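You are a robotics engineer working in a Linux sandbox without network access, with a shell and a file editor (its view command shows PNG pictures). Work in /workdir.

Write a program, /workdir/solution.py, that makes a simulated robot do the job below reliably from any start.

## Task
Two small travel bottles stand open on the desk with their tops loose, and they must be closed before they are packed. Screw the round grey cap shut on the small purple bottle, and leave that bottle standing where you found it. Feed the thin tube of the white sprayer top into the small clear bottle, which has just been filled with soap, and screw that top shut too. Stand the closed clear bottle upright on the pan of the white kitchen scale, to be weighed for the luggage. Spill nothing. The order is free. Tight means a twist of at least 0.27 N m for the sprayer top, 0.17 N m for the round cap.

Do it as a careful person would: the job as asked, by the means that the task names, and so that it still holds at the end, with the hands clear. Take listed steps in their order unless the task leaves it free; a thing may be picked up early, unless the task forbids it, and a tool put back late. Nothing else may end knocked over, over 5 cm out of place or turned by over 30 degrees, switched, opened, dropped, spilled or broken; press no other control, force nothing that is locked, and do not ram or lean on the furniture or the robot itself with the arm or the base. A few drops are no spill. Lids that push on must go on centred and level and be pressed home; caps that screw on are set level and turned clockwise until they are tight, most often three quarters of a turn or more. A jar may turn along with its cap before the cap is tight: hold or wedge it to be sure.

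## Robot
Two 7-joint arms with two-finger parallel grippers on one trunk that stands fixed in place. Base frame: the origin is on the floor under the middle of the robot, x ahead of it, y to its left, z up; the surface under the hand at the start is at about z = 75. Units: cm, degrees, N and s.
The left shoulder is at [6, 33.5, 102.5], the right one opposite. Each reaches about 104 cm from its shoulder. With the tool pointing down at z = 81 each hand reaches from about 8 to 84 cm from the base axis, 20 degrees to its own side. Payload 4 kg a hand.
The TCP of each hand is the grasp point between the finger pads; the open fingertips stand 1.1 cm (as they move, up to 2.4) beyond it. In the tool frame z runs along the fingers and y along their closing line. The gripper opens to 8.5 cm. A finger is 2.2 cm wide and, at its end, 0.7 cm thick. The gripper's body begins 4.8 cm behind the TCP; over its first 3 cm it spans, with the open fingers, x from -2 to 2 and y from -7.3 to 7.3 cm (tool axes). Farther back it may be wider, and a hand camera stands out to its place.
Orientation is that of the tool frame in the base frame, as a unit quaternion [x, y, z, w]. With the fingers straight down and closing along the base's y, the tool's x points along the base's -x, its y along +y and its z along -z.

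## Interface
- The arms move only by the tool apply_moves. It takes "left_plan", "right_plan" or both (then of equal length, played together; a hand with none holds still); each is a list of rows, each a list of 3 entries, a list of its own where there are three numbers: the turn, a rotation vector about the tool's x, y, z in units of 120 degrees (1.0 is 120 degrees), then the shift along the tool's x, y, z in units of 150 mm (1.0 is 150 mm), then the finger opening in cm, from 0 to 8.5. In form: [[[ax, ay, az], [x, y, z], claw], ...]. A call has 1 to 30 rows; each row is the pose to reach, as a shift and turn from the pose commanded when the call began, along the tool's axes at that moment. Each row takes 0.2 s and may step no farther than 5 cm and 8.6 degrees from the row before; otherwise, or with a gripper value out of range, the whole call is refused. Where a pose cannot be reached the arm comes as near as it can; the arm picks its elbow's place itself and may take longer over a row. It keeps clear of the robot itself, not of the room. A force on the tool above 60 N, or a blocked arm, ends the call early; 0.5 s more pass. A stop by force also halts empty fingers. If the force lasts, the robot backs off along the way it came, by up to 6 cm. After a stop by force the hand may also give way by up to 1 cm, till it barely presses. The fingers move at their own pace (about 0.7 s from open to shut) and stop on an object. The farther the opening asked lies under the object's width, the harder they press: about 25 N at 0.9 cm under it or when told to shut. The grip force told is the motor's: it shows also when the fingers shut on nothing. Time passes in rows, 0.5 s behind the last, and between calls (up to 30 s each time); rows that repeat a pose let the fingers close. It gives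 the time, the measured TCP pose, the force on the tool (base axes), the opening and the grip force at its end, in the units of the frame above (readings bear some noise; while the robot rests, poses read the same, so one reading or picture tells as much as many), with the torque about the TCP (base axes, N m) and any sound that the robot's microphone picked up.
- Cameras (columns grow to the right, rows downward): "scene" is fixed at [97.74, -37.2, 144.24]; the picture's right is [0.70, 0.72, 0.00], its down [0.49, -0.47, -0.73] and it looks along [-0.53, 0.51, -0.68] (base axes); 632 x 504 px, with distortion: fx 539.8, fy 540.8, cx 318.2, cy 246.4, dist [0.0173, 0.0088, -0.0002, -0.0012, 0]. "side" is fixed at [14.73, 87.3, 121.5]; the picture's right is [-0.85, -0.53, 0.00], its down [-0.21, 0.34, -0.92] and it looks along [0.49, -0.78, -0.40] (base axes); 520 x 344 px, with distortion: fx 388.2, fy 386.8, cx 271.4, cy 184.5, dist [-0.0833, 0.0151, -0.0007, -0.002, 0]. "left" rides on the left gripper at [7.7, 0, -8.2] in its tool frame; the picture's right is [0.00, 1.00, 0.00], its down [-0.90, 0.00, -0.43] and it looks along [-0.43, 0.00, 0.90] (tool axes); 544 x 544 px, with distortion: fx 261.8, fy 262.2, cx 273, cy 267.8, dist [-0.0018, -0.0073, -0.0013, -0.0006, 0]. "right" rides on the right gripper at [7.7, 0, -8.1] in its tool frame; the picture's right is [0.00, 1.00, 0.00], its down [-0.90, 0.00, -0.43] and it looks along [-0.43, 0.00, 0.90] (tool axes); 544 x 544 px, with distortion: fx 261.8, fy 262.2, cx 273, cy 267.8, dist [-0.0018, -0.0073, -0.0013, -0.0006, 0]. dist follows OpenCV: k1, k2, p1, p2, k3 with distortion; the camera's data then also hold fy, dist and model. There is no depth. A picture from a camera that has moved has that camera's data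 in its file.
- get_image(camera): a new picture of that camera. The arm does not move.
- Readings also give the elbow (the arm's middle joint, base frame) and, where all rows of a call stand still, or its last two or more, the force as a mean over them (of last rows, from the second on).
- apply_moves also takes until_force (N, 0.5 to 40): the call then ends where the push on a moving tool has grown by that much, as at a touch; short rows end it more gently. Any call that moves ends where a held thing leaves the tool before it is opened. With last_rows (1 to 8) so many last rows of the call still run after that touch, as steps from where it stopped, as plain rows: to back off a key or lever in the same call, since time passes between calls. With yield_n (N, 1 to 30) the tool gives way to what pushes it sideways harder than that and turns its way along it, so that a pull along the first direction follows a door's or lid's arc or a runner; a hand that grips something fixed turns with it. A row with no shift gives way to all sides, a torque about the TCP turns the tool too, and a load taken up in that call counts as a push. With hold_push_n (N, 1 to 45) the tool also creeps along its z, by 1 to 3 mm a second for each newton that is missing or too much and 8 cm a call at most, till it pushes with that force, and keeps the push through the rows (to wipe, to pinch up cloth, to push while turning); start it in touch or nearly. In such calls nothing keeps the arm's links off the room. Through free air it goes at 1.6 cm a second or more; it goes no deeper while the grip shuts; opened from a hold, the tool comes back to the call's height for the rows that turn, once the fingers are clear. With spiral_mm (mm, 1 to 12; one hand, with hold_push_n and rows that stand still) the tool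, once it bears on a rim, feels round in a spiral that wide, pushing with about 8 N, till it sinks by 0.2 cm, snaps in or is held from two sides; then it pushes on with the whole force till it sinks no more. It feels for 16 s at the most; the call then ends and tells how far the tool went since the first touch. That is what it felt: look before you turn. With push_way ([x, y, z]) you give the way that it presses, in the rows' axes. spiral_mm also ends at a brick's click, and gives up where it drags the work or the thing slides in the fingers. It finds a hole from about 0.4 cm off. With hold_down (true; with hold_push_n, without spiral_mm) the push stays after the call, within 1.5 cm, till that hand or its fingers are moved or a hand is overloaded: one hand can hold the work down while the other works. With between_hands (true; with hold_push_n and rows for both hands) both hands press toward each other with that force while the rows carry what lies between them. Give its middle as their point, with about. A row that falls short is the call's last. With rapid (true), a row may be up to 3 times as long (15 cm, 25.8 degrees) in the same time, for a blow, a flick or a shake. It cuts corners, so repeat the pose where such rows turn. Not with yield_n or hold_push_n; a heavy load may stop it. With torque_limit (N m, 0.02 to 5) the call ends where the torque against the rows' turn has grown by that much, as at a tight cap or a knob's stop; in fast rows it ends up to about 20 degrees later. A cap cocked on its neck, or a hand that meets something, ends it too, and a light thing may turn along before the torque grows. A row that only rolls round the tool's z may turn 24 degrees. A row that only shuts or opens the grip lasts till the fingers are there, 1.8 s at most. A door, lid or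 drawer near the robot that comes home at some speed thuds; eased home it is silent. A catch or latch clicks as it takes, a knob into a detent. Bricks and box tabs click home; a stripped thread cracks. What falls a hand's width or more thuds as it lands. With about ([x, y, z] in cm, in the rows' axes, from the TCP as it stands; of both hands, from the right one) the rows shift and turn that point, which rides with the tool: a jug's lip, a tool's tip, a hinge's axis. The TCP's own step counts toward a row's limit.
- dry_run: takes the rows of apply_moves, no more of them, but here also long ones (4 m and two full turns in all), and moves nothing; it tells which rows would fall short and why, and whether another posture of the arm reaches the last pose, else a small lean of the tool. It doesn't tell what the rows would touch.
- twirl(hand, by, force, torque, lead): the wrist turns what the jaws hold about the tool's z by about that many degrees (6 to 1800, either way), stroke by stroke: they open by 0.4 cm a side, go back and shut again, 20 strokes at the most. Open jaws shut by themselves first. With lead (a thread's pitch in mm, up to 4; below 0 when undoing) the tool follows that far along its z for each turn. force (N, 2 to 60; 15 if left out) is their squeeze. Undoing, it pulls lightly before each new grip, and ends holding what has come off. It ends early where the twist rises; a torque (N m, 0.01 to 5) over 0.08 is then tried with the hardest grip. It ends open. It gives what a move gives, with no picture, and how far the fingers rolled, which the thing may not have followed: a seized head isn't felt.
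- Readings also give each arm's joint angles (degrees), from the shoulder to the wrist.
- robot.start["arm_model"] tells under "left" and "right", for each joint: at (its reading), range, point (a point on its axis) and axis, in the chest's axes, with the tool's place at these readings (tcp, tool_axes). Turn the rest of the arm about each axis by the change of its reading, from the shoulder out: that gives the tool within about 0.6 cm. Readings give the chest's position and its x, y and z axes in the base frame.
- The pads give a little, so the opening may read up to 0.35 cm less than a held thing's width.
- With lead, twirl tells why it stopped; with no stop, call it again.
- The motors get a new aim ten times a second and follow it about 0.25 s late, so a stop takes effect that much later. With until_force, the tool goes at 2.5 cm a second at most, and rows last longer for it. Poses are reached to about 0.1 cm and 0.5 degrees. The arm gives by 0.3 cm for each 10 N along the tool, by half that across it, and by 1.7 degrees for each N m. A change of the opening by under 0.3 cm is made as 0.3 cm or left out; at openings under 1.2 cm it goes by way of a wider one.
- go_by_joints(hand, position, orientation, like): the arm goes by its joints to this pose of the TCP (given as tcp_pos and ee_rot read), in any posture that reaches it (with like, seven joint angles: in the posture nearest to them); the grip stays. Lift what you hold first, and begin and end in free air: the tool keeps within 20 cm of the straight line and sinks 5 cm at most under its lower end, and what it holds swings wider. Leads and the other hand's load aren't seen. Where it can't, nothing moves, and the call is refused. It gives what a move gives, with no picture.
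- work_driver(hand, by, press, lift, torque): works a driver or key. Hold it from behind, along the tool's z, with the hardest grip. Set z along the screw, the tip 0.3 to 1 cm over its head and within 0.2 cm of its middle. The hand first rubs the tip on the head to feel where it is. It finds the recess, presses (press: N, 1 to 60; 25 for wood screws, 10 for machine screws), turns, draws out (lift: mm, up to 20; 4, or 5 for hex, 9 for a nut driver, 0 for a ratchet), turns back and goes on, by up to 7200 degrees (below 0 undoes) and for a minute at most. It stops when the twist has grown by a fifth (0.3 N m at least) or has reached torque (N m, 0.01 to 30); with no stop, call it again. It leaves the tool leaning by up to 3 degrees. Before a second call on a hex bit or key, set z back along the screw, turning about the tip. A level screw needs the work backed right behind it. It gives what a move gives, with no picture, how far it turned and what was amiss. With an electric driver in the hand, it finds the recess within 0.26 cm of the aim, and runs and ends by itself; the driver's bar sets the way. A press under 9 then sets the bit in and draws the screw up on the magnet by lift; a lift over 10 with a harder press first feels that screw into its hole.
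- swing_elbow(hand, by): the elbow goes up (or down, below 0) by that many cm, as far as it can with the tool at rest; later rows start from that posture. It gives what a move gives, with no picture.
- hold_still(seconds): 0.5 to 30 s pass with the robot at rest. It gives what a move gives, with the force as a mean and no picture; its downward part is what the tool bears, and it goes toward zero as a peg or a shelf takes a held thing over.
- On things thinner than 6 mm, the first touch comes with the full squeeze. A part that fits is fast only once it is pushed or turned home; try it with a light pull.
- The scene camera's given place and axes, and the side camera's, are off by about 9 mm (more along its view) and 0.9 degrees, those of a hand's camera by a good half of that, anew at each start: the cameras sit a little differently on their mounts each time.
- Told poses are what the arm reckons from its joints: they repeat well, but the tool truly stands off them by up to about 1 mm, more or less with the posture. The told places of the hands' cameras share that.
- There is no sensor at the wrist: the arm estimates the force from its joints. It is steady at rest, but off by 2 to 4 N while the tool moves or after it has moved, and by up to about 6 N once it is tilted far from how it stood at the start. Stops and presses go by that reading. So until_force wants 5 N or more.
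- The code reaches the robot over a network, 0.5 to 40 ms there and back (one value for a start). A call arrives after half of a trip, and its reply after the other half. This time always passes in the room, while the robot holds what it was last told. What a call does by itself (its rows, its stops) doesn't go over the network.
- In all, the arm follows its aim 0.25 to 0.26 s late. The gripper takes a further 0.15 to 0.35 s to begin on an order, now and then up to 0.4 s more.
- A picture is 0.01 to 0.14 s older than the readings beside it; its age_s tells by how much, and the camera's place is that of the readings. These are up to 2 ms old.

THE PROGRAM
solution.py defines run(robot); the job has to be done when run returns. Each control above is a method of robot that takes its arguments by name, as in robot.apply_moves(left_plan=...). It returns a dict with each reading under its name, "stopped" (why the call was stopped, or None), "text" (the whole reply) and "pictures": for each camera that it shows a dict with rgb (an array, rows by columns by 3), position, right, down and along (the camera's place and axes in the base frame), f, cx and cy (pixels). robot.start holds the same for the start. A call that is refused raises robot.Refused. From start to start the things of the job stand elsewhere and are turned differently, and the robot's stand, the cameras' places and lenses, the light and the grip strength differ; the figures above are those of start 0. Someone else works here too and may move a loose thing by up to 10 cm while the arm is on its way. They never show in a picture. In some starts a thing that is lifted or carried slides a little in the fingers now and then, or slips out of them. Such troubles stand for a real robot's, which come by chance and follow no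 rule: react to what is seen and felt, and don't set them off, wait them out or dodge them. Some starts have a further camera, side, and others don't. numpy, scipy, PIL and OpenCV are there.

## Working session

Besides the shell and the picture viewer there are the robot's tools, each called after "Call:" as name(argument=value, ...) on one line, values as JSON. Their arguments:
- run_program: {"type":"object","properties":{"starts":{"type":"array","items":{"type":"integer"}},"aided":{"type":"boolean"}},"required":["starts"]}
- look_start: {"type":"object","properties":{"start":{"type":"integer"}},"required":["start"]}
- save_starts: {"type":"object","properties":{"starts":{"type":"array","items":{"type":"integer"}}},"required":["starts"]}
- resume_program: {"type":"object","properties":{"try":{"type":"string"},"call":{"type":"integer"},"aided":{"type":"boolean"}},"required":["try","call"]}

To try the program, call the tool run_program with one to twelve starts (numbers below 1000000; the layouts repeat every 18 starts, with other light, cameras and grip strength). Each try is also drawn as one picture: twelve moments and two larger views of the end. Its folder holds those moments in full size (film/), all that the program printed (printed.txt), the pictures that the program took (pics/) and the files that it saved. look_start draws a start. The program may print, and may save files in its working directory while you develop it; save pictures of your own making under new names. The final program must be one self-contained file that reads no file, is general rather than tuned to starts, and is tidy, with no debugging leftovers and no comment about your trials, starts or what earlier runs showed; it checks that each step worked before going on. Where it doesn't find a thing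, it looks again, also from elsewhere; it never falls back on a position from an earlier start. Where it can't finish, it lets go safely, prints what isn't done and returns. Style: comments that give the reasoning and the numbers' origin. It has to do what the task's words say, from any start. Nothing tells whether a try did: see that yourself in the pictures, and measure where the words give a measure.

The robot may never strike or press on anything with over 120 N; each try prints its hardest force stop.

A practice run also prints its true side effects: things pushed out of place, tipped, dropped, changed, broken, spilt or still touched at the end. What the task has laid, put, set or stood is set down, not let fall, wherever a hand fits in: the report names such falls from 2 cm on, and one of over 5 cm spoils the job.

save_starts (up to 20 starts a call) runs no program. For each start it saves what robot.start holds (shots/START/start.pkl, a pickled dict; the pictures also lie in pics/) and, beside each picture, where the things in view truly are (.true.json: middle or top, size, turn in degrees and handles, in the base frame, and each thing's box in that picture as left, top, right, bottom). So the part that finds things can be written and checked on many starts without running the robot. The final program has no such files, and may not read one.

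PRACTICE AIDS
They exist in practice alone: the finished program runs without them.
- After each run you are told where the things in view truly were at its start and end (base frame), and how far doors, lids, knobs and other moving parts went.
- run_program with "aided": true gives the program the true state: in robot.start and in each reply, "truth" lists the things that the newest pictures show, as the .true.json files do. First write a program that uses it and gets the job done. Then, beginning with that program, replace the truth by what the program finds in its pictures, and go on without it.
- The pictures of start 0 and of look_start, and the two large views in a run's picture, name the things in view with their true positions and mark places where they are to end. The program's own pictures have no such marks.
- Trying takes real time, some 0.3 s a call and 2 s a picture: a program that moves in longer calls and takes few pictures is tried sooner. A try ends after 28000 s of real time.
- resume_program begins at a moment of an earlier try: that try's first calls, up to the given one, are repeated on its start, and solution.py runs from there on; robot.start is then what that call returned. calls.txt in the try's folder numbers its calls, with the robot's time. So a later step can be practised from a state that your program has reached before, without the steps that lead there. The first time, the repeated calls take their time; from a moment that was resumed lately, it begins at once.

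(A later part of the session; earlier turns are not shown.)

Call:
run_program(starts=[173,174,175,177,178,179])

```text
start 173: the program ran to its end; ended at 454 s after 191 calls; force stops 0; side effects: none; picture: runs/047_start173/film.png
truly, at the start (base frame, cm): cooling lotion bottle middle [63.2, -29.3, 78.7], turned 14.0 degrees; travel spray bottle middle [80.6, 18.8, 78.9], turned 91.0 degrees; kitchen scale pan top [64.8, 10.1, 76.8], turned -90.0 degrees; kitchen scale tare button middle [54.4, 4.6, 76.9], slid to -0.0 (shut 0.0, open 0.2); kitchen scale middle [63.0, 10.1, 75.9], turned -90.0 degrees; round cap middle [57.0, -7.0, 76.5], turned -90.0 degrees; clear sprayer hood middle [71.5, -2.1, 76.1], turned -24.0 degrees; sprayer button middle [71.5, -2.2, 76.1], slid to -0.0 (shut 0.0, open 0.4); sprayer top middle [74.1, 1.7, 76.6], turned -24.0 degrees; right desk drawer middle [64.0, -0.3, 64.9], slid to 0.0 (shut 0.0, open 35.0)
truly, at the end (base frame, cm): cooling lotion bottle middle [63.1, -29.2, 78.7], turned 2.0 degrees; travel spray bottle middle [64.6, 10.0, 80.7], turned 120.0 degrees; kitchen scale pan top [64.8, 10.1, 76.8], turned -90.0 degrees; kitchen scale tare button middle [54.4, 4.6, 76.9], slid to -0.0 (shut 0.0, open 0.2); clear sprayer hood middle [64.6, 10.0, 86.1], turned -4.0 degrees; sprayer button middle [64.6, 10.0, 86.3], slid to -0.0 (shut 0.0, open 0.4); sprayer top middle [64.6, 10.0, 81.6], turned -4.0 degrees; kitchen scale middle [63.0, 10.1, 75.9], turned -90.0 degrees; round cap middle [63.1, -29.2, 82.9], turned 168.0 degrees; right desk drawer middle [64.0, -0.3, 64.9], slid to 0.0 (shut 0.0, open 35.0)
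truly, parts that move: kitchen scale tare button slides from 0 (shut) to 2 (open) mm: -0 at the start, -0 to -0 on the way, -0 at the end; sprayer button slides from 0 (shut) to 4 (open) mm: -0 at the start, -0 to -0 on the way, -0 at the end; right desk drawer slides from 0 (shut) to 350 (open) mm: 0 at the start, 0 to 0 on the way, 0 at the end; hand soap pump slides from 0 (shut) to 13 (open) mm: -0 at the start, -0 to -0 on the way, -0 at the end; laptop lid turns from 0 (shut) to 135 (open) degrees: -0 at the start, -0 to -0 on the way, -0 at the end

start 174: the program ran to its end; ended at 458 s after 175 calls; force stops 0; side effects: none; picture: runs/047_start174/film.png
truly, at the start (base frame, cm): cooling lotion bottle middle [51.9, 14.8, 78.7], turned 130.0 degrees; travel spray bottle middle [76.6, 5.4, 78.9], turned -104.0 degrees; kitchen scale pan top [44.7, 29.0, 76.8], turned -90.0 degrees; round cap middle [47.0, -7.0, 76.5], turned -90.0 degrees; kitchen scale middle [42.9, 29.0, 75.9], turned -90.0 degrees; kitchen scale tare button middle [34.3, 23.5, 76.9], slid to -0.0 (shut 0.0, open 0.2); clear sprayer hood middle [61.5, -2.1, 76.1], turned -24.0 degrees; sprayer button middle [61.5, -2.2, 76.1], slid to -0.0 (shut 0.0, open 0.4); sprayer top middle [64.1, 1.7, 76.6], turned -24.0 degrees; hand soap pump middle [87.6, -18.6, 93.7], slid to -0.0 (shut 0.0, open 1.3); hand soap bottle collar middle [88.4, -19.3, 83.6], turned -132.0 degrees; pointed cap middle [87.6, -6.5, 84.1], turned -90.0 degrees; right desk drawer middle [54.0, -0.3, 64.9], slid to 0.0 (shut 0.0, open 35.0); hand soap bottle middle [88.4, -19.3, 82.8], turned -132.0 degrees; crumpled tissue middle [77.2, 31.9, 75.7], its own corners [[70.5, 33.2, 76.0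], [75.8, 25.5, 75.8], [83.8, 29.9, 75.6], [80.3, 38.6, 75.5]], 74% lying open
truly, at the end (base frame, cm): cooling lotion bottle middle [51.8, 14.7, 78.7], turned 128.0 degrees; travel spray bottle middle [44.7, 28.9, 80.7], turned -23.0 degrees; kitchen scale pan top [44.7, 29.0, 76.8], turned -90.0 degrees; clear sprayer hood middle [44.7, 28.9, 86.1], turned 6.0 degrees; sprayer button middle [44.7, 28.9, 86.3], slid to -0.0 (shut 0.0, open 0.4); sprayer top middle [44.7, 28.9, 81.6], turned 6.0 degrees; kitchen scale tare button middle [34.3, 23.5, 76.9], slid to -0.0 (shut 0.0, open 0.2); kitchen scale middle [42.9, 29.0, 75.9], turned -90.0 degrees; round cap middle [51.8, 14.7, 82.9], turned -112.0 degrees; right desk drawer middle [54.0, -0.3, 64.9], slid to 0.0 (shut 0.0, open 35.0); crumpled tissue middle [77.2, 31.9, 75.7], its own corners [[70.5, 33.2, 76.0], [75.8, 25.5, 75.8], [83.8, 29.9, 75.6], [80.3, 38.6, 75.5]], 74% lying open
truly, parts that move: kitchen scale tare button slides from 0 (shut) to 2 (open) mm: -0 at the start, -0 to -0 on the way, -0 at the end; sprayer button slides from 0 (shut) to 4 (open) mm: -0 at the start, -0 to -0 on the way, -0 at the end; hand soap pump slides from 0 (shut) to 13 (open) mm: -0 at the start, -0 to -0 on the way, -0 at the end; right desk drawer slides from 0 (shut) to 350 (open) mm: 0 at the start, 0 to 0 on the way, 0 at the end; laptop lid turns from 0 (shut) to 135 (open) degrees: -0 at the start, -0 to -0 on the way, -0 at the end; left desk drawer slides from 0 (shut) to 350 (open) mm: 0 at the start, 0 to 0 on the way, 0 at the end

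start 175: the program ran to its end; ended at 439 s after 176 calls; force stops 0; side effects: none; picture: runs/047_start175/film.png
truly, at the start (base frame, cm): cooling lotion bottle middle [66.9, 28.1, 78.7], turned -141.0 degrees; travel spray bottle middle [78.9, -11.2, 78.9], turned -41.0 degrees; kitchen scale pan top [64.8, 40.4, 76.8], turned -90.0 degrees; kitchen scale tare button middle [54.4, 34.9, 76.9], slid to -0.0 (shut 0.0, open 0.2); kitchen scale middle [63.0, 40.4, 75.9], turned -90.0 degrees; round cap middle [57.0, -12.0, 76.5], turned -90.0 degrees
truly, at the end (base frame, cm): cooling lotion bottle middle [66.7, 28.1, 78.7], turned -148.0 degrees; travel spray bottle middle [64.8, 40.4, 80.7], turned -63.0 degrees; kitchen scale pan top [64.8, 40.4, 76.8], turned -90.0 degrees; clear sprayer hood middle [64.8, 40.4, 86.1], turned -68.0 degrees; sprayer button middle [64.8, 40.4, 86.3], slid to -0.0 (shut 0.0, open 0.4); sprayer top middle [64.8, 40.4, 81.6], turned -68.0 degrees; kitchen scale tare button middle [54.4, 34.9, 76.9], slid to -0.0 (shut 0.0, open 0.2); kitchen scale middle [63.0, 40.4, 75.9], turned -90.0 degrees; round cap middle [66.7, 28.1, 82.9], turned 34.0 degrees; tissue middle [85.8, 48.0, 75.4], its own corners [[81.0, 57.9, 75.0], [77.9, 39.3, 75.4], [83.8, 46.2, 76.1], [94.7, 55.4, 75.1]], 85% lying open; crumpled tissue middle [87.2, 26.9, 75.7], its own corners [[80.5, 28.2, 76.0], [85.8, 20.5, 75.8], [93.8, 24.9, 75.6], [90.3, 33.6, 75.5]], 74% lying open; pocket tissue pack middle [81.8, 65.2, 76.1], turned 10.0 degrees; hair tie middle [93.5, 36.5, 75.2]
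truly, parts that move: kitchen scale tare button slides from 0 (shut) to 2 (open) mm: -0 at the start, -0 to -0 on the way, -0 at the end; sprayer button slides from 0 (shut) to 4 (open) mm: -0 at the start, -0 to -0 on the way, -0 at the end; right desk drawer slides from 0 (shut) to 350 (open) mm: 0 at the start, 0 to 0 on the way, 0 at the end; left desk drawer slides from 0 (shut) to 350 (open) mm: 0 at the start, 0 to 0 on the way, 0 at the end; laptop lid turns from 0 (shut) to 135 (open) degrees: -0 at the start, -0 to -0 on the way, -0 at the end; hand soap pump slides from 0 (shut) to 13 (open) mm: -0 at the start, -0 to -0 on the way, -0 at the end; lamp neck turns from -25 (shut) to 20 (open) degrees: 0 at the start, 0 to 0 on the way, 0 at the end

start 177: the program ran to its end; ended at 448 s after 187 calls; force stops 0; side effects: none; picture: runs/047_start177/film.png
truly, at the start (base frame, cm): cooling lotion bottle middle [66.6, 2.3, 78.7], turned -90.0 degrees; travel spray bottle middle [86.6, -11.3, 78.9], turned -173.0 degrees; kitchen scale pan top [64.8, 13.7, 76.8], turned -90.0 degrees; kitchen scale tare button middle [54.4, 8.2, 76.9], slid to -0.0 (shut 0.0, open 0.2); round cap middle [57.0, -12.0, 76.5], turned -90.0 degrees; kitchen scale middle [63.0, 13.7, 75.9], turned -90.0 degrees
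truly, at the end (base frame, cm): cooling lotion bottle middle [66.4, 2.2, 78.7], turned -100.0 degrees; travel spray bottle middle [64.9, 14.2, 80.7], turned -168.0 degrees; kitchen scale pan top [64.8, 13.7, 76.8], turned -90.0 degrees; clear sprayer hood middle [64.9, 14.2, 86.1], turned -72.0 degrees; sprayer button middle [64.9, 14.2, 86.3], slid to -0.0 (shut 0.0, open 0.4); sprayer top middle [64.9, 14.2, 81.6], turned -72.0 degrees; kitchen scale tare button middle [54.4, 8.2, 76.9], slid to -0.0 (shut 0.0, open 0.2); kitchen scale middle [63.0, 13.7, 75.9], turned -90.0 degrees; round cap middle [66.4, 2.2, 82.9], turned 42.0 degrees; right desk drawer middle [64.0, -5.3, 64.9], slid to 0.0 (shut 0.0, open 35.0); crumpled tissue middle [87.2, 26.9, 75.7], its own corners [[80.5, 28.2, 76.0], [85.8, 20.4, 75.8], [93.8, 24.9, 75.6], [90.3, 33.6, 75.5]], 74% lying open
truly, parts that move: kitchen scale tare button slides from 0 (shut) to 2 (open) mm: -0 at the start, -0 to -0 on the way, -0 at the end; sprayer button slides from 0 (shut) to 4 (open) mm: -0 at the start, -0 to -0 on the way, -0 at the end; right desk drawer slides from 0 (shut) to 350 (open) mm: 0 at the start, 0 to 0 on the way, 0 at the end; left desk drawer slides from 0 (shut) to 350 (open) mm: 0 at the start, 0 to 0 on the way, 0 at the end; laptop lid turns from 0 (shut) to 135 (open) degrees: -0 at the start, -0 to -0 on the way, -0 at the end; hand soap pump slides from 0 (shut) to 13 (open) mm: -0 at the start, -0 to -0 on the way, -0 at the end

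start 178: the program ran to its end; ended at 431 s after 178 calls; force stops 0; side effects: none; picture: runs/047_start178/film.png
truly, at the start (base frame, cm): cooling lotion bottle middle [41.9, 24.3, 78.7], turned 98.0 degrees; travel spray bottle middle [70.1, 7.5, 78.9], turned -62.0 degrees; kitchen scale pan top [59.8, 39.2, 76.8], turned -90.0 degrees; kitchen scale tare button middle [49.4, 33.7, 76.9], slid to -0.0 (shut 0.0, open 0.2); round cap middle [52.0, -12.0, 76.5], turned -90.0 degrees; kitchen scale middle [58.0, 39.2, 75.9], turned -90.0 degrees; clear sprayer hood middle [66.5, -7.1, 76.1], turned -24.0 degrees; sprayer button middle [66.5, -7.2, 76.1], slid to -0.0 (shut 0.0, open 0.4); sprayer top middle [69.1, -3.3, 76.6], turned -24.0 degrees; right desk drawer middle [59.0, -5.3, 64.9], slid to 0.0 (shut 0.0, open 35.0)
truly, at the end (base frame, cm): cooling lotion bottle middle [41.8, 24.2, 78.7], turned 93.0 degrees; travel spray bottle middle [59.9, 39.3, 80.7], turned -13.0 degrees; kitchen scale pan top [59.8, 39.2, 76.8], turned -90.0 degrees; clear sprayer hood middle [59.9, 39.3, 86.1], turned 11.0 degrees; sprayer button middle [59.9, 39.3, 86.3], slid to -0.0 (shut 0.0, open 0.4); sprayer top middle [59.9, 39.3, 81.6], turned 11.0 degrees; kitchen scale tare button middle [49.4, 33.7, 76.9], slid to -0.0 (shut 0.0, open 0.2); kitchen scale middle [58.0, 39.2, 75.9], turned -90.0 degrees; round cap middle [41.8, 24.2, 82.9], turned -15.0 degrees; tissue middle [80.8, 47.9, 75.4], its own corners [[76.0, 57.9, 75.0], [72.9, 39.3, 75.4], [78.8, 46.2, 76.1], [89.7, 55.4, 75.1]], 85% lying open; crumpled tissue middle [82.2, 26.9, 75.7], its own corners [[75.5, 28.2, 76.0], [80.8, 20.4, 75.8], [88.8, 24.9, 75.6], [85.3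, 33.6, 75.5]], 74% lying open; pocket tissue pack middle [76.8, 65.2, 76.1], turned 10.0 degrees; hair tie middle [88.5, 36.5, 75.2]
truly, parts that move: kitchen scale tare button slides from 0 (shut) to 2 (open) mm: -0 at the start, -0 to -0 on the way, -0 at the end; sprayer button slides from 0 (shut) to 4 (open) mm: -0 at the start, -0 to -0 on the way, -0 at the end; right desk drawer slides from 0 (shut) to 350 (open) mm: 0 at the start, 0 to 0 on the way, 0 at the end; hand soap pump slides from 0 (shut) to 13 (open) mm: -0 at the start, -0 to -0 on the way, -0 at the end; left desk drawer slides from 0 (shut) to 350 (open) mm: 0 at the start, 0 to 0 on the way, 0 at the end; laptop lid turns from 0 (shut) to 135 (open) degrees: -0 at the start, -0 to -0 on the way, -0 at the end

start 179: the program ran to its end; ended at 454 s after 183 calls; force stops 0; side effects: none; picture: runs/047_start179/film.png
truly, at the start (base frame, cm): cooling lotion bottle middle [42.8, 19.9, 78.7], turned 51.0 degrees; travel spray bottle middle [74.6, -5.6, 78.9], turned -100.0 degrees; kitchen scale pan top [59.8, 30.3, 76.8], turned -90.0 degrees; round cap middle [52.0, -12.0, 76.5], turned -90.0 degrees; kitchen scale tare button middle [49.4, 24.8, 76.9], slid to -0.0 (shut 0.0, open 0.2); clear sprayer hood middle [66.5, -7.1, 76.1], turned -24.0 degrees; sprayer button middle [66.5, -7.2, 76.1], slid to -0.0 (shut 0.0, open 0.4); kitchen scale middle [58.0, 30.3, 75.9], turned -90.0 degrees; sprayer top middle [69.1, -3.3, 76.6], turned -24.0 degrees; right desk drawer middle [59.0, -5.3, 64.9], slid to 0.0 (shut 0.0, open 35.0); hand soap pump middle [92.6, -23.6, 93.7], slid to -0.0 (shut 0.0, open 1.3); hand soap bottle collar middle [93.4, -24.3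, 83.6], turned -132.0 degrees
truly, at the end (base frame, cm): cooling lotion bottle middle [42.7, 19.8, 78.7], turned 40.0 degrees; travel spray bottle middle [59.9, 30.6, 80.7], turned -113.0 degrees; kitchen scale pan top [59.8, 30.3, 76.8], turned -90.0 degrees; clear sprayer hood middle [59.9, 30.6, 86.1], turned -98.0 degrees; sprayer button middle [59.9, 30.6, 86.3], slid to -0.0 (shut 0.0, open 0.4); sprayer top middle [59.9, 30.6, 81.6], turned -98.0 degrees; round cap middle [42.7, 19.8, 82.9], turned 69.0 degrees; kitchen scale tare button middle [49.4, 24.8, 76.9], slid to -0.0 (shut 0.0, open 0.2); kitchen scale middle [58.0, 30.3, 75.9], turned -90.0 degrees; crumpled tissue middle [82.2, 26.9, 75.7], its own corners [[75.5, 28.2, 76.0], [80.8, 20.4, 75.8], [88.8, 24.9, 75.6], [85.3, 33.6, 75.5]], 74% lying open; tissue middle [80.8, 47.9, 75.4], its own corners [[76.0, 57.9, 75.0], [72.9, 39.3, 75.4], [78.8, 46.2, 76.1], [89.7, 55.4, 75.1]], 85% lying open; left desk drawer middle [59.0, 59.6, 64.9], slid to 0.0 (shut 0.0, open 35.0); hair tie middle [88.5, 36.5, 75.2]
truly, parts that move: kitchen scale tare button slides from 0 (shut) to 2 (open) mm: -0 at the start, -0 to -0 on the way, -0 at the end; sprayer button slides from 0 (shut) to 4 (open) mm: -0 at the start, -0 to -0 on the way, -0 at the end; right desk drawer slides from 0 (shut) to 350 (open) mm: 0 at the start, 0 to 0 on the way, 0 at the end; hand soap pump slides from 0 (shut) to 13 (open) mm: -0 at the start, -0 to -0 on the way, -0 at the end; left desk drawer slides from 0 (shut) to 350 (open) mm: 0 at the start, 0 to 0 on the way, 0 at the end; laptop lid turns from 0 (shut) to 135 (open) degrees: -0 at the start, -0 to -0 on the way, -0 at the end; lamp head turns from -30 (shut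) to 45 (open) degrees: 0 at the start, 0 to 0 on the way, 0 at the end; shampoo pump slides from 0 (shut) to 13 (open) mm: -0 at the start, -0 to -0 on the way, -0 at the end
```

```bash
cd /workdir; for d in runs/047_*; do echo $d: $(cat $d/printed.txt); done; cmp solution.py dev/final_v6.py && echo same; cmp solution.py runs/047_start179/solution.py && echo same2; grep -n -i 'trial\|start [0-9]\|earlier run\|debug\|open(\|pickle\|truth' solution.py
```

```text
runs/047_start173:
runs/047_start174:
runs/047_start175:
runs/047_start177:
runs/047_start178:
runs/047_start179:
same
same2
667:        trials = seeds[:, None] + steps
668:        scores = score(trials.reshape(-1, seeds.shape[1])).reshape(len(seeds), tries)
669:        seeds = trials[np.arange(len(seeds)), scores.argmax(1)]
```

View /workdir/runs/047_start179/film.png

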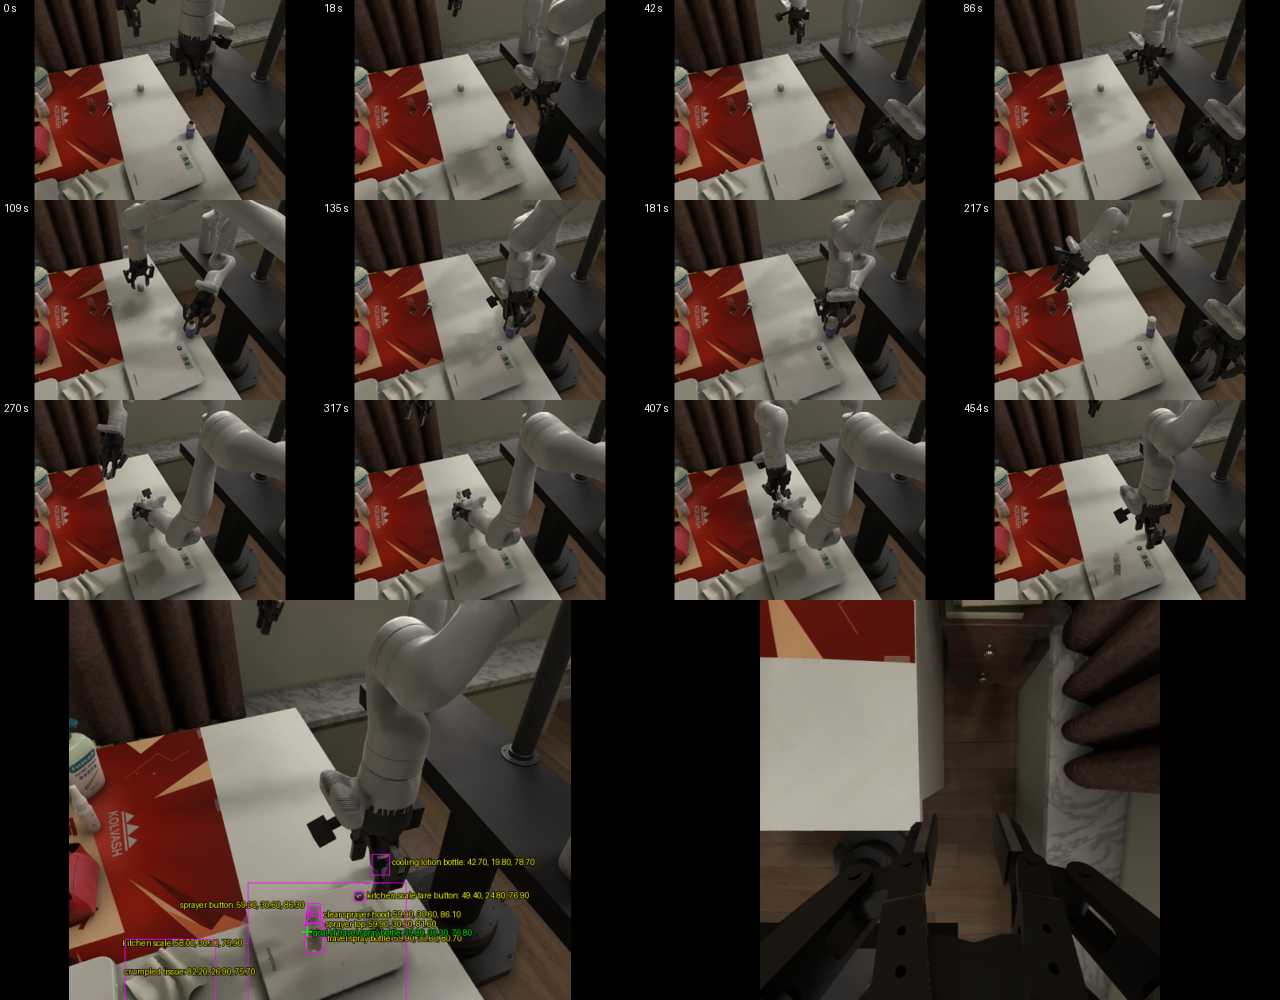

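Call:
run_program(starts=[152,153,154,31415,271828,606061])

```text
start 152: the program ran to its end; ended at 436 s after 174 calls; force stops 0; side effects: none; picture: runs/048_start152/film.png
truly, at the start (base frame, cm): cooling lotion bottle middle [49.2, 9.6, 78.7], turned 38.0 degrees; travel spray bottle middle [80.4, -0.2, 78.9], turned 158.0 degrees; kitchen scale pan top [60.7, 24.0, 76.8], turned -90.0 degrees; kitchen scale tare button middle [50.3, 18.5, 76.9], slid to -0.0 (shut 0.0, open 0.2); kitchen scale middle [58.9, 24.0, 75.9], turned -90.0 degrees; round cap middle [57.0, -12.0, 76.5], turned -90.0 degrees; clear sprayer hood middle [71.5, -7.1, 76.1], turned -24.0 degrees; sprayer button middle [71.5, -7.2, 76.1], slid to -0.0 (shut 0.0, open 0.4); sprayer top middle [74.1, -3.3, 76.6], turned -24.0 degrees
truly, at the end (base frame, cm): cooling lotion bottle middle [49.0, 9.5, 78.7], turned 21.0 degrees; travel spray bottle middle [60.7, 24.0, 80.7], turned -132.0 degrees; kitchen scale pan top [60.7, 24.0, 76.8], turned -90.0 degrees; clear sprayer hood middle [60.7, 24.0, 86.1], turned 37.0 degrees; sprayer button middle [60.7, 24.0, 86.3], slid to -0.0 (shut 0.0, open 0.4); sprayer top middle [60.7, 24.0, 81.6], turned 37.0 degrees; kitchen scale tare button middle [50.3, 18.5, 76.9], slid to -0.0 (shut 0.0, open 0.2); round cap middle [49.0, 9.5, 82.9], turned -138.0 degrees; kitchen scale middle [58.9, 24.0, 75.9], turned -90.0 degrees; crumpled tissue middle [87.2, 26.9, 75.7], its own corners [[80.5, 28.2, 76.0], [85.8, 20.5, 75.8], [93.8, 24.9, 75.6], [90.3, 33.6, 75.5]], 74% lying open; right desk drawer middle [64.0, -5.3, 64.9], slid to 0.0 (shut 0.0, open 35.0)
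truly, parts that move: kitchen scale tare button slides from 0 (shut) to 2 (open) mm: -0 at the start, -0 to -0 on the way, -0 at the end; sprayer button slides from 0 (shut) to 4 (open) mm: -0 at the start, -0 to -0 on the way, -0 at the end; right desk drawer slides from 0 (shut) to 350 (open) mm: 0 at the start, 0 to 0 on the way, 0 at the end; left desk drawer slides from 0 (shut) to 350 (open) mm: 0 at the start, 0 to 0 on the way, 0 at the end; laptop lid turns from 0 (shut) to 135 (open) degrees: -0 at the start, -0 to -0 on the way, -0 at the end

start 153: the program ran to its end; ended at 434 s after 178 calls; force stops 0; side effects: none; picture: runs/048_start153/film.png
truly, at the start (base frame, cm): cooling lotion bottle middle [62.5, 6.3, 78.7], turned 104.0 degrees; travel spray bottle middle [90.4, 1.7, 78.9], turned 91.0 degrees; kitchen scale pan top [55.0, 24.0, 76.8], turned -90.0 degrees; kitchen scale tare button middle [44.6, 18.5, 76.9], slid to -0.0 (shut 0.0, open 0.2); round cap middle [57.0, -12.0, 76.5], turned -90.0 degrees; kitchen scale middle [53.2, 24.0, 75.9], turned -90.0 degrees
truly, at the end (base frame, cm): cooling lotion bottle middle [62.5, 6.3, 78.7], turned 106.0 degrees; travel spray bottle middle [54.9, 24.1, 80.7], turned -176.0 degrees; kitchen scale pan top [55.0, 24.0, 76.8], turned -90.0 degrees; clear sprayer hood middle [54.9, 24.1, 86.1], turned 25.0 degrees; sprayer button middle [54.9, 24.1, 86.3], slid to -0.0 (shut 0.0, open 0.4); sprayer top middle [54.9, 24.1, 81.6], turned 25.0 degrees; kitchen scale tare button middle [44.6, 18.5, 76.9], slid to -0.0 (shut 0.0, open 0.2); kitchen scale middle [53.2, 24.0, 75.9], turned -90.0 degrees; round cap middle [62.5, 6.3, 82.9], turned -139.0 degrees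; right desk drawer middle [64.0, -5.3, 64.9], slid to 0.0 (shut 0.0, open 35.0); crumpled tissue middle [87.2, 26.9, 75.7], its own corners [[80.5, 28.2, 76.0], [85.8, 20.4, 75.8], [93.8, 24.9, 75.6], [90.3, 33.6, 75.5]], 74% lying open
truly, parts that move: kitchen scale tare button slides from 0 (shut) to 2 (open) mm: -0 at the start, -0 to -0 on the way, -0 at the end; sprayer button slides from 0 (shut) to 4 (open) mm: -0 at the start, -0 to -0 on the way, -0 at the end; right desk drawer slides from 0 (shut) to 350 (open) mm: 0 at the start, 0 to 0 on the way, 0 at the end; left desk drawer slides from 0 (shut) to 350 (open) mm: 0 at the start, 0 to 0 on the way, 0 at the end; hand soap pump slides from 0 (shut) to 13 (open) mm: -0 at the start, -0 to -0 on the way, -0 at the end

start 154: the program ran to its end; ended at 408 s after 171 calls; force stops 0; side effects: none; picture: runs/048_start154/film.png
truly, at the start (base frame, cm): cooling lotion bottle middle [58.1, -31.5, 78.7], turned 142.0 degrees; travel spray bottle middle [78.5, -7.6, 78.9], turned 138.0 degrees; kitchen scale pan top [59.8, 10.8, 76.8], turned -90.0 degrees; kitchen scale tare button middle [49.4, 5.3, 76.9], slid to -0.0 (shut 0.0, open 0.2); round cap middle [52.0, -12.0, 76.5], turned -90.0 degrees; kitchen scale middle [58.0, 10.8, 75.9], turned -90.0 degrees; sprayer top middle [69.1, -3.3, 76.6], turned -24.0 degrees; sprayer button middle [66.5, -7.2, 76.1], slid to -0.0 (shut 0.0, open 0.4); clear sprayer hood middle [66.5, -7.1, 76.1], turned -24.0 degrees; hand soap pump middle [92.6, -23.6, 93.7], slid to -0.0 (shut 0.0, open 1.3); hand soap bottle collar middle [93.4, -24.3, 83.6], turned -132.0 degrees
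truly, at the end (base frame, cm): cooling lotion bottle middle [57.8, -31.5, 78.7], turned 132.0 degrees; travel spray bottle middle [60.1, 10.3, 80.7], turned 158.0 degrees; kitchen scale pan top [59.8, 10.8, 76.8], turned -90.0 degrees; kitchen scale tare button middle [49.4, 5.3, 76.9], slid to -0.0 (shut 0.0, open 0.2); clear sprayer hood middle [60.1, 10.3, 86.1], turned -6.0 degrees; sprayer button middle [60.1, 10.3, 86.3], slid to -0.0 (shut 0.0, open 0.4); sprayer top middle [60.1, 10.3, 81.6], turned -6.0 degrees; kitchen scale middle [58.0, 10.8, 75.9], turned -90.0 degrees; round cap middle [57.8, -31.5, 82.9], turned -179.0 degrees; right desk drawer middle [59.0, -5.3, 64.9], slid to 0.0 (shut 0.0, open 35.0); crumpled tissue middle [82.2, 26.9, 75.7], its own corners [[75.5, 28.2, 76.0], [80.8, 20.4, 75.8], [88.8, 24.9, 75.6], [85.3, 33.6, 75.5]], 74% lying open
truly, parts that move: kitchen scale tare button slides from 0 (shut) to 2 (open) mm: -0 at the start, -0 to -0 on the way, -0 at the end; sprayer button slides from 0 (shut) to 4 (open) mm: -0 at the start, -0 to -0 on the way, -0 at the end; hand soap pump slides from 0 (shut) to 13 (open) mm: -0 at the start, -0 to -0 on the way, -0 at the end; right desk drawer slides from 0 (shut) to 350 (open) mm: 0 at the start, 0 to 0 on the way, 0 at the end; left desk drawer slides from 0 (shut) to 350 (open) mm: 0 at the start, 0 to 0 on the way, 0 at the end; laptop lid turns from 0 (shut) to 135 (open) degrees: -0 at the start, -0 to -0 on the way, -0 at the end

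start 31415: the program ran to its end; ended at 425 s after 180 calls; force stops 0; side effects: none; picture: runs/048_start31415/film.png
truly, at the start (base frame, cm): cooling lotion bottle middle [44.5, -17.6, 78.7], turned 137.0 degrees; travel spray bottle middle [77.5, -29.3, 78.9], turned 139.0 degrees; kitchen scale pan top [59.8, 5.1, 76.8], turned -90.0 degrees; kitchen scale tare button middle [49.4, -0.4, 76.9], slid to -0.0 (shut 0.0, open 0.2); kitchen scale middle [58.0, 5.1, 75.9], turned -90.0 degrees; round cap middle [52.0, -17.0, 76.5], turned -90.0 degrees; clear sprayer hood middle [66.5, -12.1, 76.1], turned -24.0 degrees; sprayer button middle [66.5, -12.2, 76.1], slid to -0.0 (shut 0.0, open 0.4); sprayer top middle [69.1, -8.3, 76.6], turned -24.0 degrees
truly, at the end (base frame, cm): cooling lotion bottle middle [44.7, -17.3, 78.7], turned 129.0 degrees; travel spray bottle middle [59.7, 4.9, 80.7], turned 123.0 degrees; kitchen scale pan top [59.8, 5.1, 76.8], turned -90.0 degrees; kitchen scale tare button middle [49.4, -0.4, 76.9], slid to -0.0 (shut 0.0, open 0.2); clear sprayer hood middle [59.7, 4.9, 86.1], turned -43.0 degrees; sprayer button middle [59.7, 4.9, 86.3], slid to -0.0 (shut 0.0, open 0.4); sprayer top middle [59.7, 4.9, 81.6], turned -43.0 degrees; kitchen scale middle [58.0, 5.1, 75.9], turned -90.0 degrees; round cap middle [44.7, -17.3, 82.9], turned -98.0 degrees; right desk drawer middle [59.0, -10.3, 64.9], slid to 0.0 (shut 0.0, open 35.0); crumpled tissue middle [82.2, 21.9, 75.7], its own corners [[75.5, 23.2, 76.0], [80.8, 15.4, 75.8], [88.8, 19.9, 75.6], [85.3, 28.6, 75.5]], 74% lying open
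truly, parts that move: kitchen scale tare button slides from 0 (shut) to 2 (open) mm: -0 at the start, -0 to -0 on the way, -0 at the end; sprayer button slides from 0 (shut) to 4 (open) mm: -0 at the start, -0 to -0 on the way, -0 at the end; right desk drawer slides from 0 (shut) to 350 (open) mm: 0 at the start, 0 to 0 on the way, 0 at the end; left desk drawer slides from 0 (shut) to 350 (open) mm: 0 at the start, 0 to 0 on the way, 0 at the end; laptop lid turns from 0 (shut) to 135 (open) degrees: -0 at the start, -0 to -0 on the way, -0 at the end; hand soap pump slides from 0 (shut) to 13 (open) mm: -0 at the start, -0 to -0 on the way, -0 at the end

start 271828: the program ran to its end; ended at 414 s after 174 calls; force stops 0; side effects: none; picture: runs/048_start271828/film.png
truly, at the start (base frame, cm): cooling lotion bottle middle [58.1, -31.5, 78.7], turned 142.0 degrees; travel spray bottle middle [78.5, -7.6, 78.9], turned 138.0 degrees; kitchen scale pan top [59.8, 10.8, 76.8], turned -90.0 degrees; kitchen scale tare button middle [49.4, 5.3, 76.9], slid to -0.0 (shut 0.0, open 0.2); kitchen scale middle [58.0, 10.8, 75.9], turned -90.0 degrees; round cap middle [52.0, -12.0, 76.5], turned -90.0 degrees; sprayer top middle [69.1, -3.3, 76.6], turned -24.0 degrees; sprayer button middle [66.5, -7.2, 76.1], slid to -0.0 (shut 0.0, open 0.4); clear sprayer hood middle [66.5, -7.1, 76.1], turned -24.0 degrees; right desk drawer middle [59.0, -5.3, 64.9], slid to 0.0 (shut 0.0, open 35.0); crumpled tissue middle [82.2, 26.9, 75.7], its own corners [[75.5, 28.2, 76.0], [80.8, 20.5, 75.8], [88.8, 24.9, 75.6], [85.3, 33.6, 75.5]], 74% lying open
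truly, at the end (base frame, cm): cooling lotion bottle middle [58.0, -31.5, 78.7], turned 147.0 degrees; travel spray bottle middle [59.8, 10.5, 80.7], turned 158.0 degrees; kitchen scale pan top [59.8, 10.8, 76.8], turned -90.0 degrees; kitchen scale tare button middle [49.4, 5.3, 76.9], slid to -0.0 (shut 0.0, open 0.2); clear sprayer hood middle [59.8, 10.5, 86.1], turned -32.0 degrees; sprayer button middle [59.8, 10.5, 86.3], slid to -0.0 (shut 0.0, open 0.4); sprayer top middle [59.8, 10.5, 81.6], turned -32.0 degrees; kitchen scale middle [58.0, 10.8, 75.9], turned -90.0 degrees; round cap middle [58.0, -31.5, 82.9], turned -165.0 degrees; right desk drawer middle [59.0, -5.3, 64.9], slid to 0.0 (shut 0.0, open 35.0); crumpled tissue middle [82.2, 26.9, 75.7], its own corners [[75.5, 28.2, 76.0], [80.8, 20.5, 75.8], [88.8, 24.9, 75.6], [85.3, 33.6, 75.5]], 74% lying open
truly, parts that move: kitchen scale tare button slides from 0 (shut) to 2 (open) mm: -0 at the start, -0 to -0 on the way, -0 at the end; sprayer button slides from 0 (shut) to 4 (open) mm: -0 at the start, -0 to -0 on the way, -0 at the end; right desk drawer slides from 0 (shut) to 350 (open) mm: 0 at the start, 0 to 0 on the way, 0 at the end; laptop lid turns from 0 (shut) to 135 (open) degrees: -0 at the start, -0 to -0 on the way, -0 at the end; hand soap pump slides from 0 (shut) to 13 (open) mm: -0 at the start, -0 to -0 on the way, -0 at the end

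start 606061: the program ran to its end; ended at 561 s after 263 calls; force stops 0; side effects: none; picture: runs/048_start606061/film.png
truly, at the start (base frame, cm): cooling lotion bottle middle [68.8, 9.7, 78.7], turned 44.0 degrees; travel spray bottle middle [86.1, -8.6, 78.9], turned -11.0 degrees; kitchen scale pan top [64.8, 36.8, 76.8], turned -90.0 degrees; kitchen scale tare button middle [54.4, 31.3, 76.9], slid to -0.0 (shut 0.0, open 0.2); kitchen scale middle [63.0, 36.8, 75.9], turned -90.0 degrees; round cap middle [57.0, -7.0, 76.5], turned -90.0 degrees
truly, at the end (base frame, cm): cooling lotion bottle middle [68.8, 9.8, 78.7], turned 41.0 degrees; travel spray bottle middle [64.9, 36.7, 80.7], turned -34.0 degrees; kitchen scale pan top [64.8, 36.8, 76.8], turned -90.0 degrees; clear sprayer hood middle [64.9, 36.7, 86.3], turned -71.0 degrees; sprayer button middle [64.9, 36.7, 86.3], slid to -0.0 (shut 0.0, open 0.4); sprayer top middle [64.9, 36.7, 81.6], turned -89.0 degrees; kitchen scale tare button middle [54.4, 31.3, 76.9], slid to -0.0 (shut 0.0, open 0.2); kitchen scale middle [63.0, 36.8, 75.9], turned -90.0 degrees; round cap middle [68.8, 9.8, 82.9], turned 9.0 degrees; crumpled tissue middle [87.2, 31.9, 75.7], its own corners [[80.5, 33.2, 76.0], [85.8, 25.4, 75.8], [93.8, 29.9, 75.6], [90.3, 38.6, 75.5]], 74% lying open; left desk drawer middle [64.0, 64.6, 64.9], slid to 0.0 (shut 0.0, open 35.0); tissue middle [85.8, 52.9, 75.4], its own corners [[81.0, 62.9, 75.0], [77.9, 44.3, 75.4], [83.8, 51.2, 76.1], [94.7, 60.4, 75.1]], 85% lying open; hair tie middle [93.5, 41.5, 75.2]
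truly, parts that move: kitchen scale tare button slides from 0 (shut) to 2 (open) mm: -0 at the start, -0 to -0 on the way, -0 at the end; sprayer button slides from 0 (shut) to 4 (open) mm: -0 at the start, -0 to -0 on the way, -0 at the end; right desk drawer slides from 0 (shut) to 350 (open) mm: 0 at the start, 0 to 0 on the way, 0 at the end; hand soap pump slides from 0 (shut) to 13 (open) mm: -0 at the start, -0 to -0 on the way, -0 at the end; left desk drawer slides from 0 (shut) to 350 (open) mm: 0 at the start, 0 to 0 on the way, 0 at the end; laptop lid turns from 0 (shut) to 135 (open) degrees: -0 at the start, -0 to -0 on the way, -0 at the end; lamp neck turns from -25 (shut) to 20 (open) degrees: 0 at the start, 0 to 0 on the way, 0 at the end
Trouble in closing the clear bottle: the sprayer top does not go on
```

```bash
cd /workdir/runs/048_start606061; awk '{printf "%s:%s:%s ", $1,$2,substr($4,1,2)}' calls.txt | cut -d' ' -f92-175; ls pics | grep png | sed -n 24,52p | tr '\n' ' '
```

```text
92:211.7:ap 93:211.7:ge 94:212.4:ap 95:214.8:ap 96:216.3:ap 97:217.6:ap 98:218.9:ap 99:218.9:ge 100:221.9:ap 101:227.1:go 102:229.6:go 103:232.0:go 104:234.4:go 105:237.0:go 106:239.3:go 107:239.3:ge 108:240.8:ap 109:240.8:ge 110:242.0:ap 111:242.0:ge 112:243.6:ap 113:243.6:ge 114:244.8:ap 115:248.6:go 116:248.6:ge 117:250.2:ap 118:250.2:ge 119:251.4:ap 120:251.4:ge 121:253.1:ap 122:254.8:ap 123:260.3:go 124:265.9:go 125:267.2:ap 126:267.2:ge 127:267.3:ge 128:268.2:ap 129:269.1:ap 130:269.1:ge 131:269.1:ge 132:270.1:ap 133:276.5:ap 134:278.0:ap 135:279.5:ap 136:285.3:go 137:290.7:go 138:292.0:ap 139:294.8:ap 140:296.2:ap 141:297.3:ap 142:298.8:ap 143:300.1:ap 144:301.6:ap 145:302.7:ap 146:306.4:go 147:308.9:go 148:311.4:go 149:314.0:go 150:314.0:ge 151:316.0:go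 152:317.9:go 153:317.9:ge 154:320.2:go 155:320.2:ge 156:322.6:go 157:322.6:ge 158:323.9:go 159:323.9:ge 160:326.0:go 161:326.0:ge 162:327.5:ap 163:330.6:go 164:333.6:go 165:336.2:go 166:338.8:go 167:338.8:ge 168:340.9:go 169:342.8:go 170:342.8:ge 171:345.0:go 172:345.0:ge 173:347.4:go 174:347.4:ge 175:348.8:go
071_left.png 072_right.png 074_left.png 075_right.png 100_right.png 104_right.png 106_right.png 108_right.png 110_right.png 115_right.png 121_right.png 131_left.png 133_left.png 135_left.png 137_left.png 140_right.png 142_right.png 144_right.png 152_right.png 153_left.png 156_right.png 157_left.png 178_left.png 182_left.png 184_left.png 186_left.png 188_left.png 190_left.png 197_right.png 
```

View /workdir/runs/048_start606061/film.png

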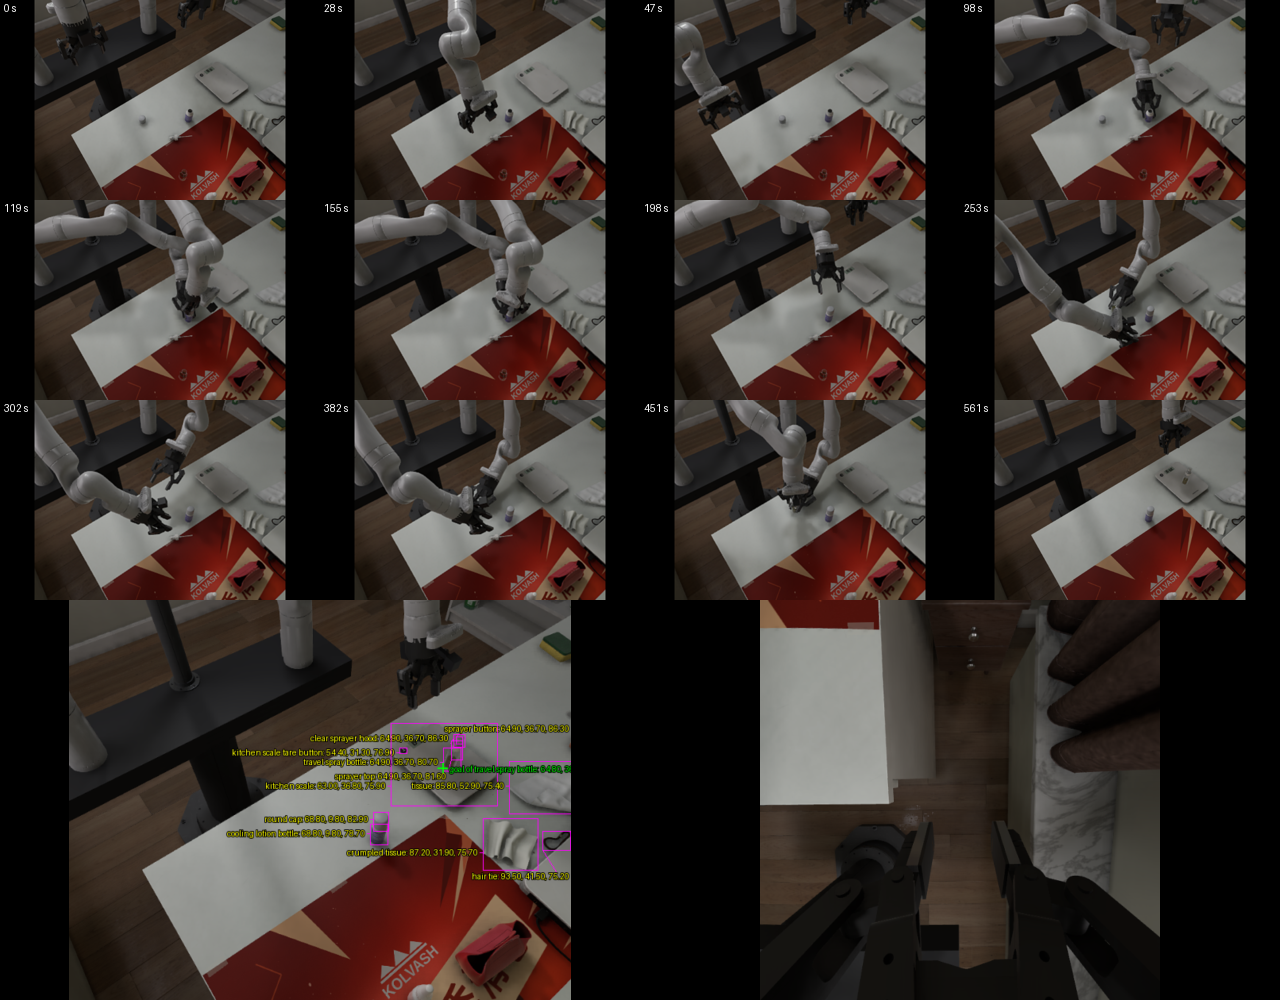

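```bash
cd /workdir/runs/048_start606061; ls pics | grep png | tail -32 | tr '\n' ' '; python - <<'E'
import cv2,numpy as np
def c(f,x0,y0,s=220):
    im=cv2.imread('pics/'+f)[y0:y0+s,x0:x0+s]; im=cv2.resize(im,(400,400),interpolation=cv2.INTER_CUBIC); im=cv2.convertScaleAbs(im,alpha=1.5); cv2.putText(im,f,(5,15),0,.5,(0,255,255)); return im
r1=[c(f,162,180) for f in('144_right.png','152_right.png','156_right.png')]
r2=[c('137_left.png',162,100,300),c('153_left.png',122,40,300),c('157_left.png',122,40,300)]
cv2.imwrite('/workdir/dev/o1.png',np.vstack([np.hstack(r1),np.hstack(r2)]))
E
```

```text
178_left.png 182_left.png 184_left.png 186_left.png 188_left.png 190_left.png 197_right.png 200_right.png 202_right.png 204_right.png 206_right.png 208_right.png 216_left.png 218_left.png 220_left.png 222_left.png 226_right.png 228_right.png 230_right.png 236_right.png 237_left.png 239_right.png 240_left.png 244_right.png 245_left.png 247_right.png 248_left.png 250_right.png 251_left.png 291_left.png 297_left.png 301_left.png 
```

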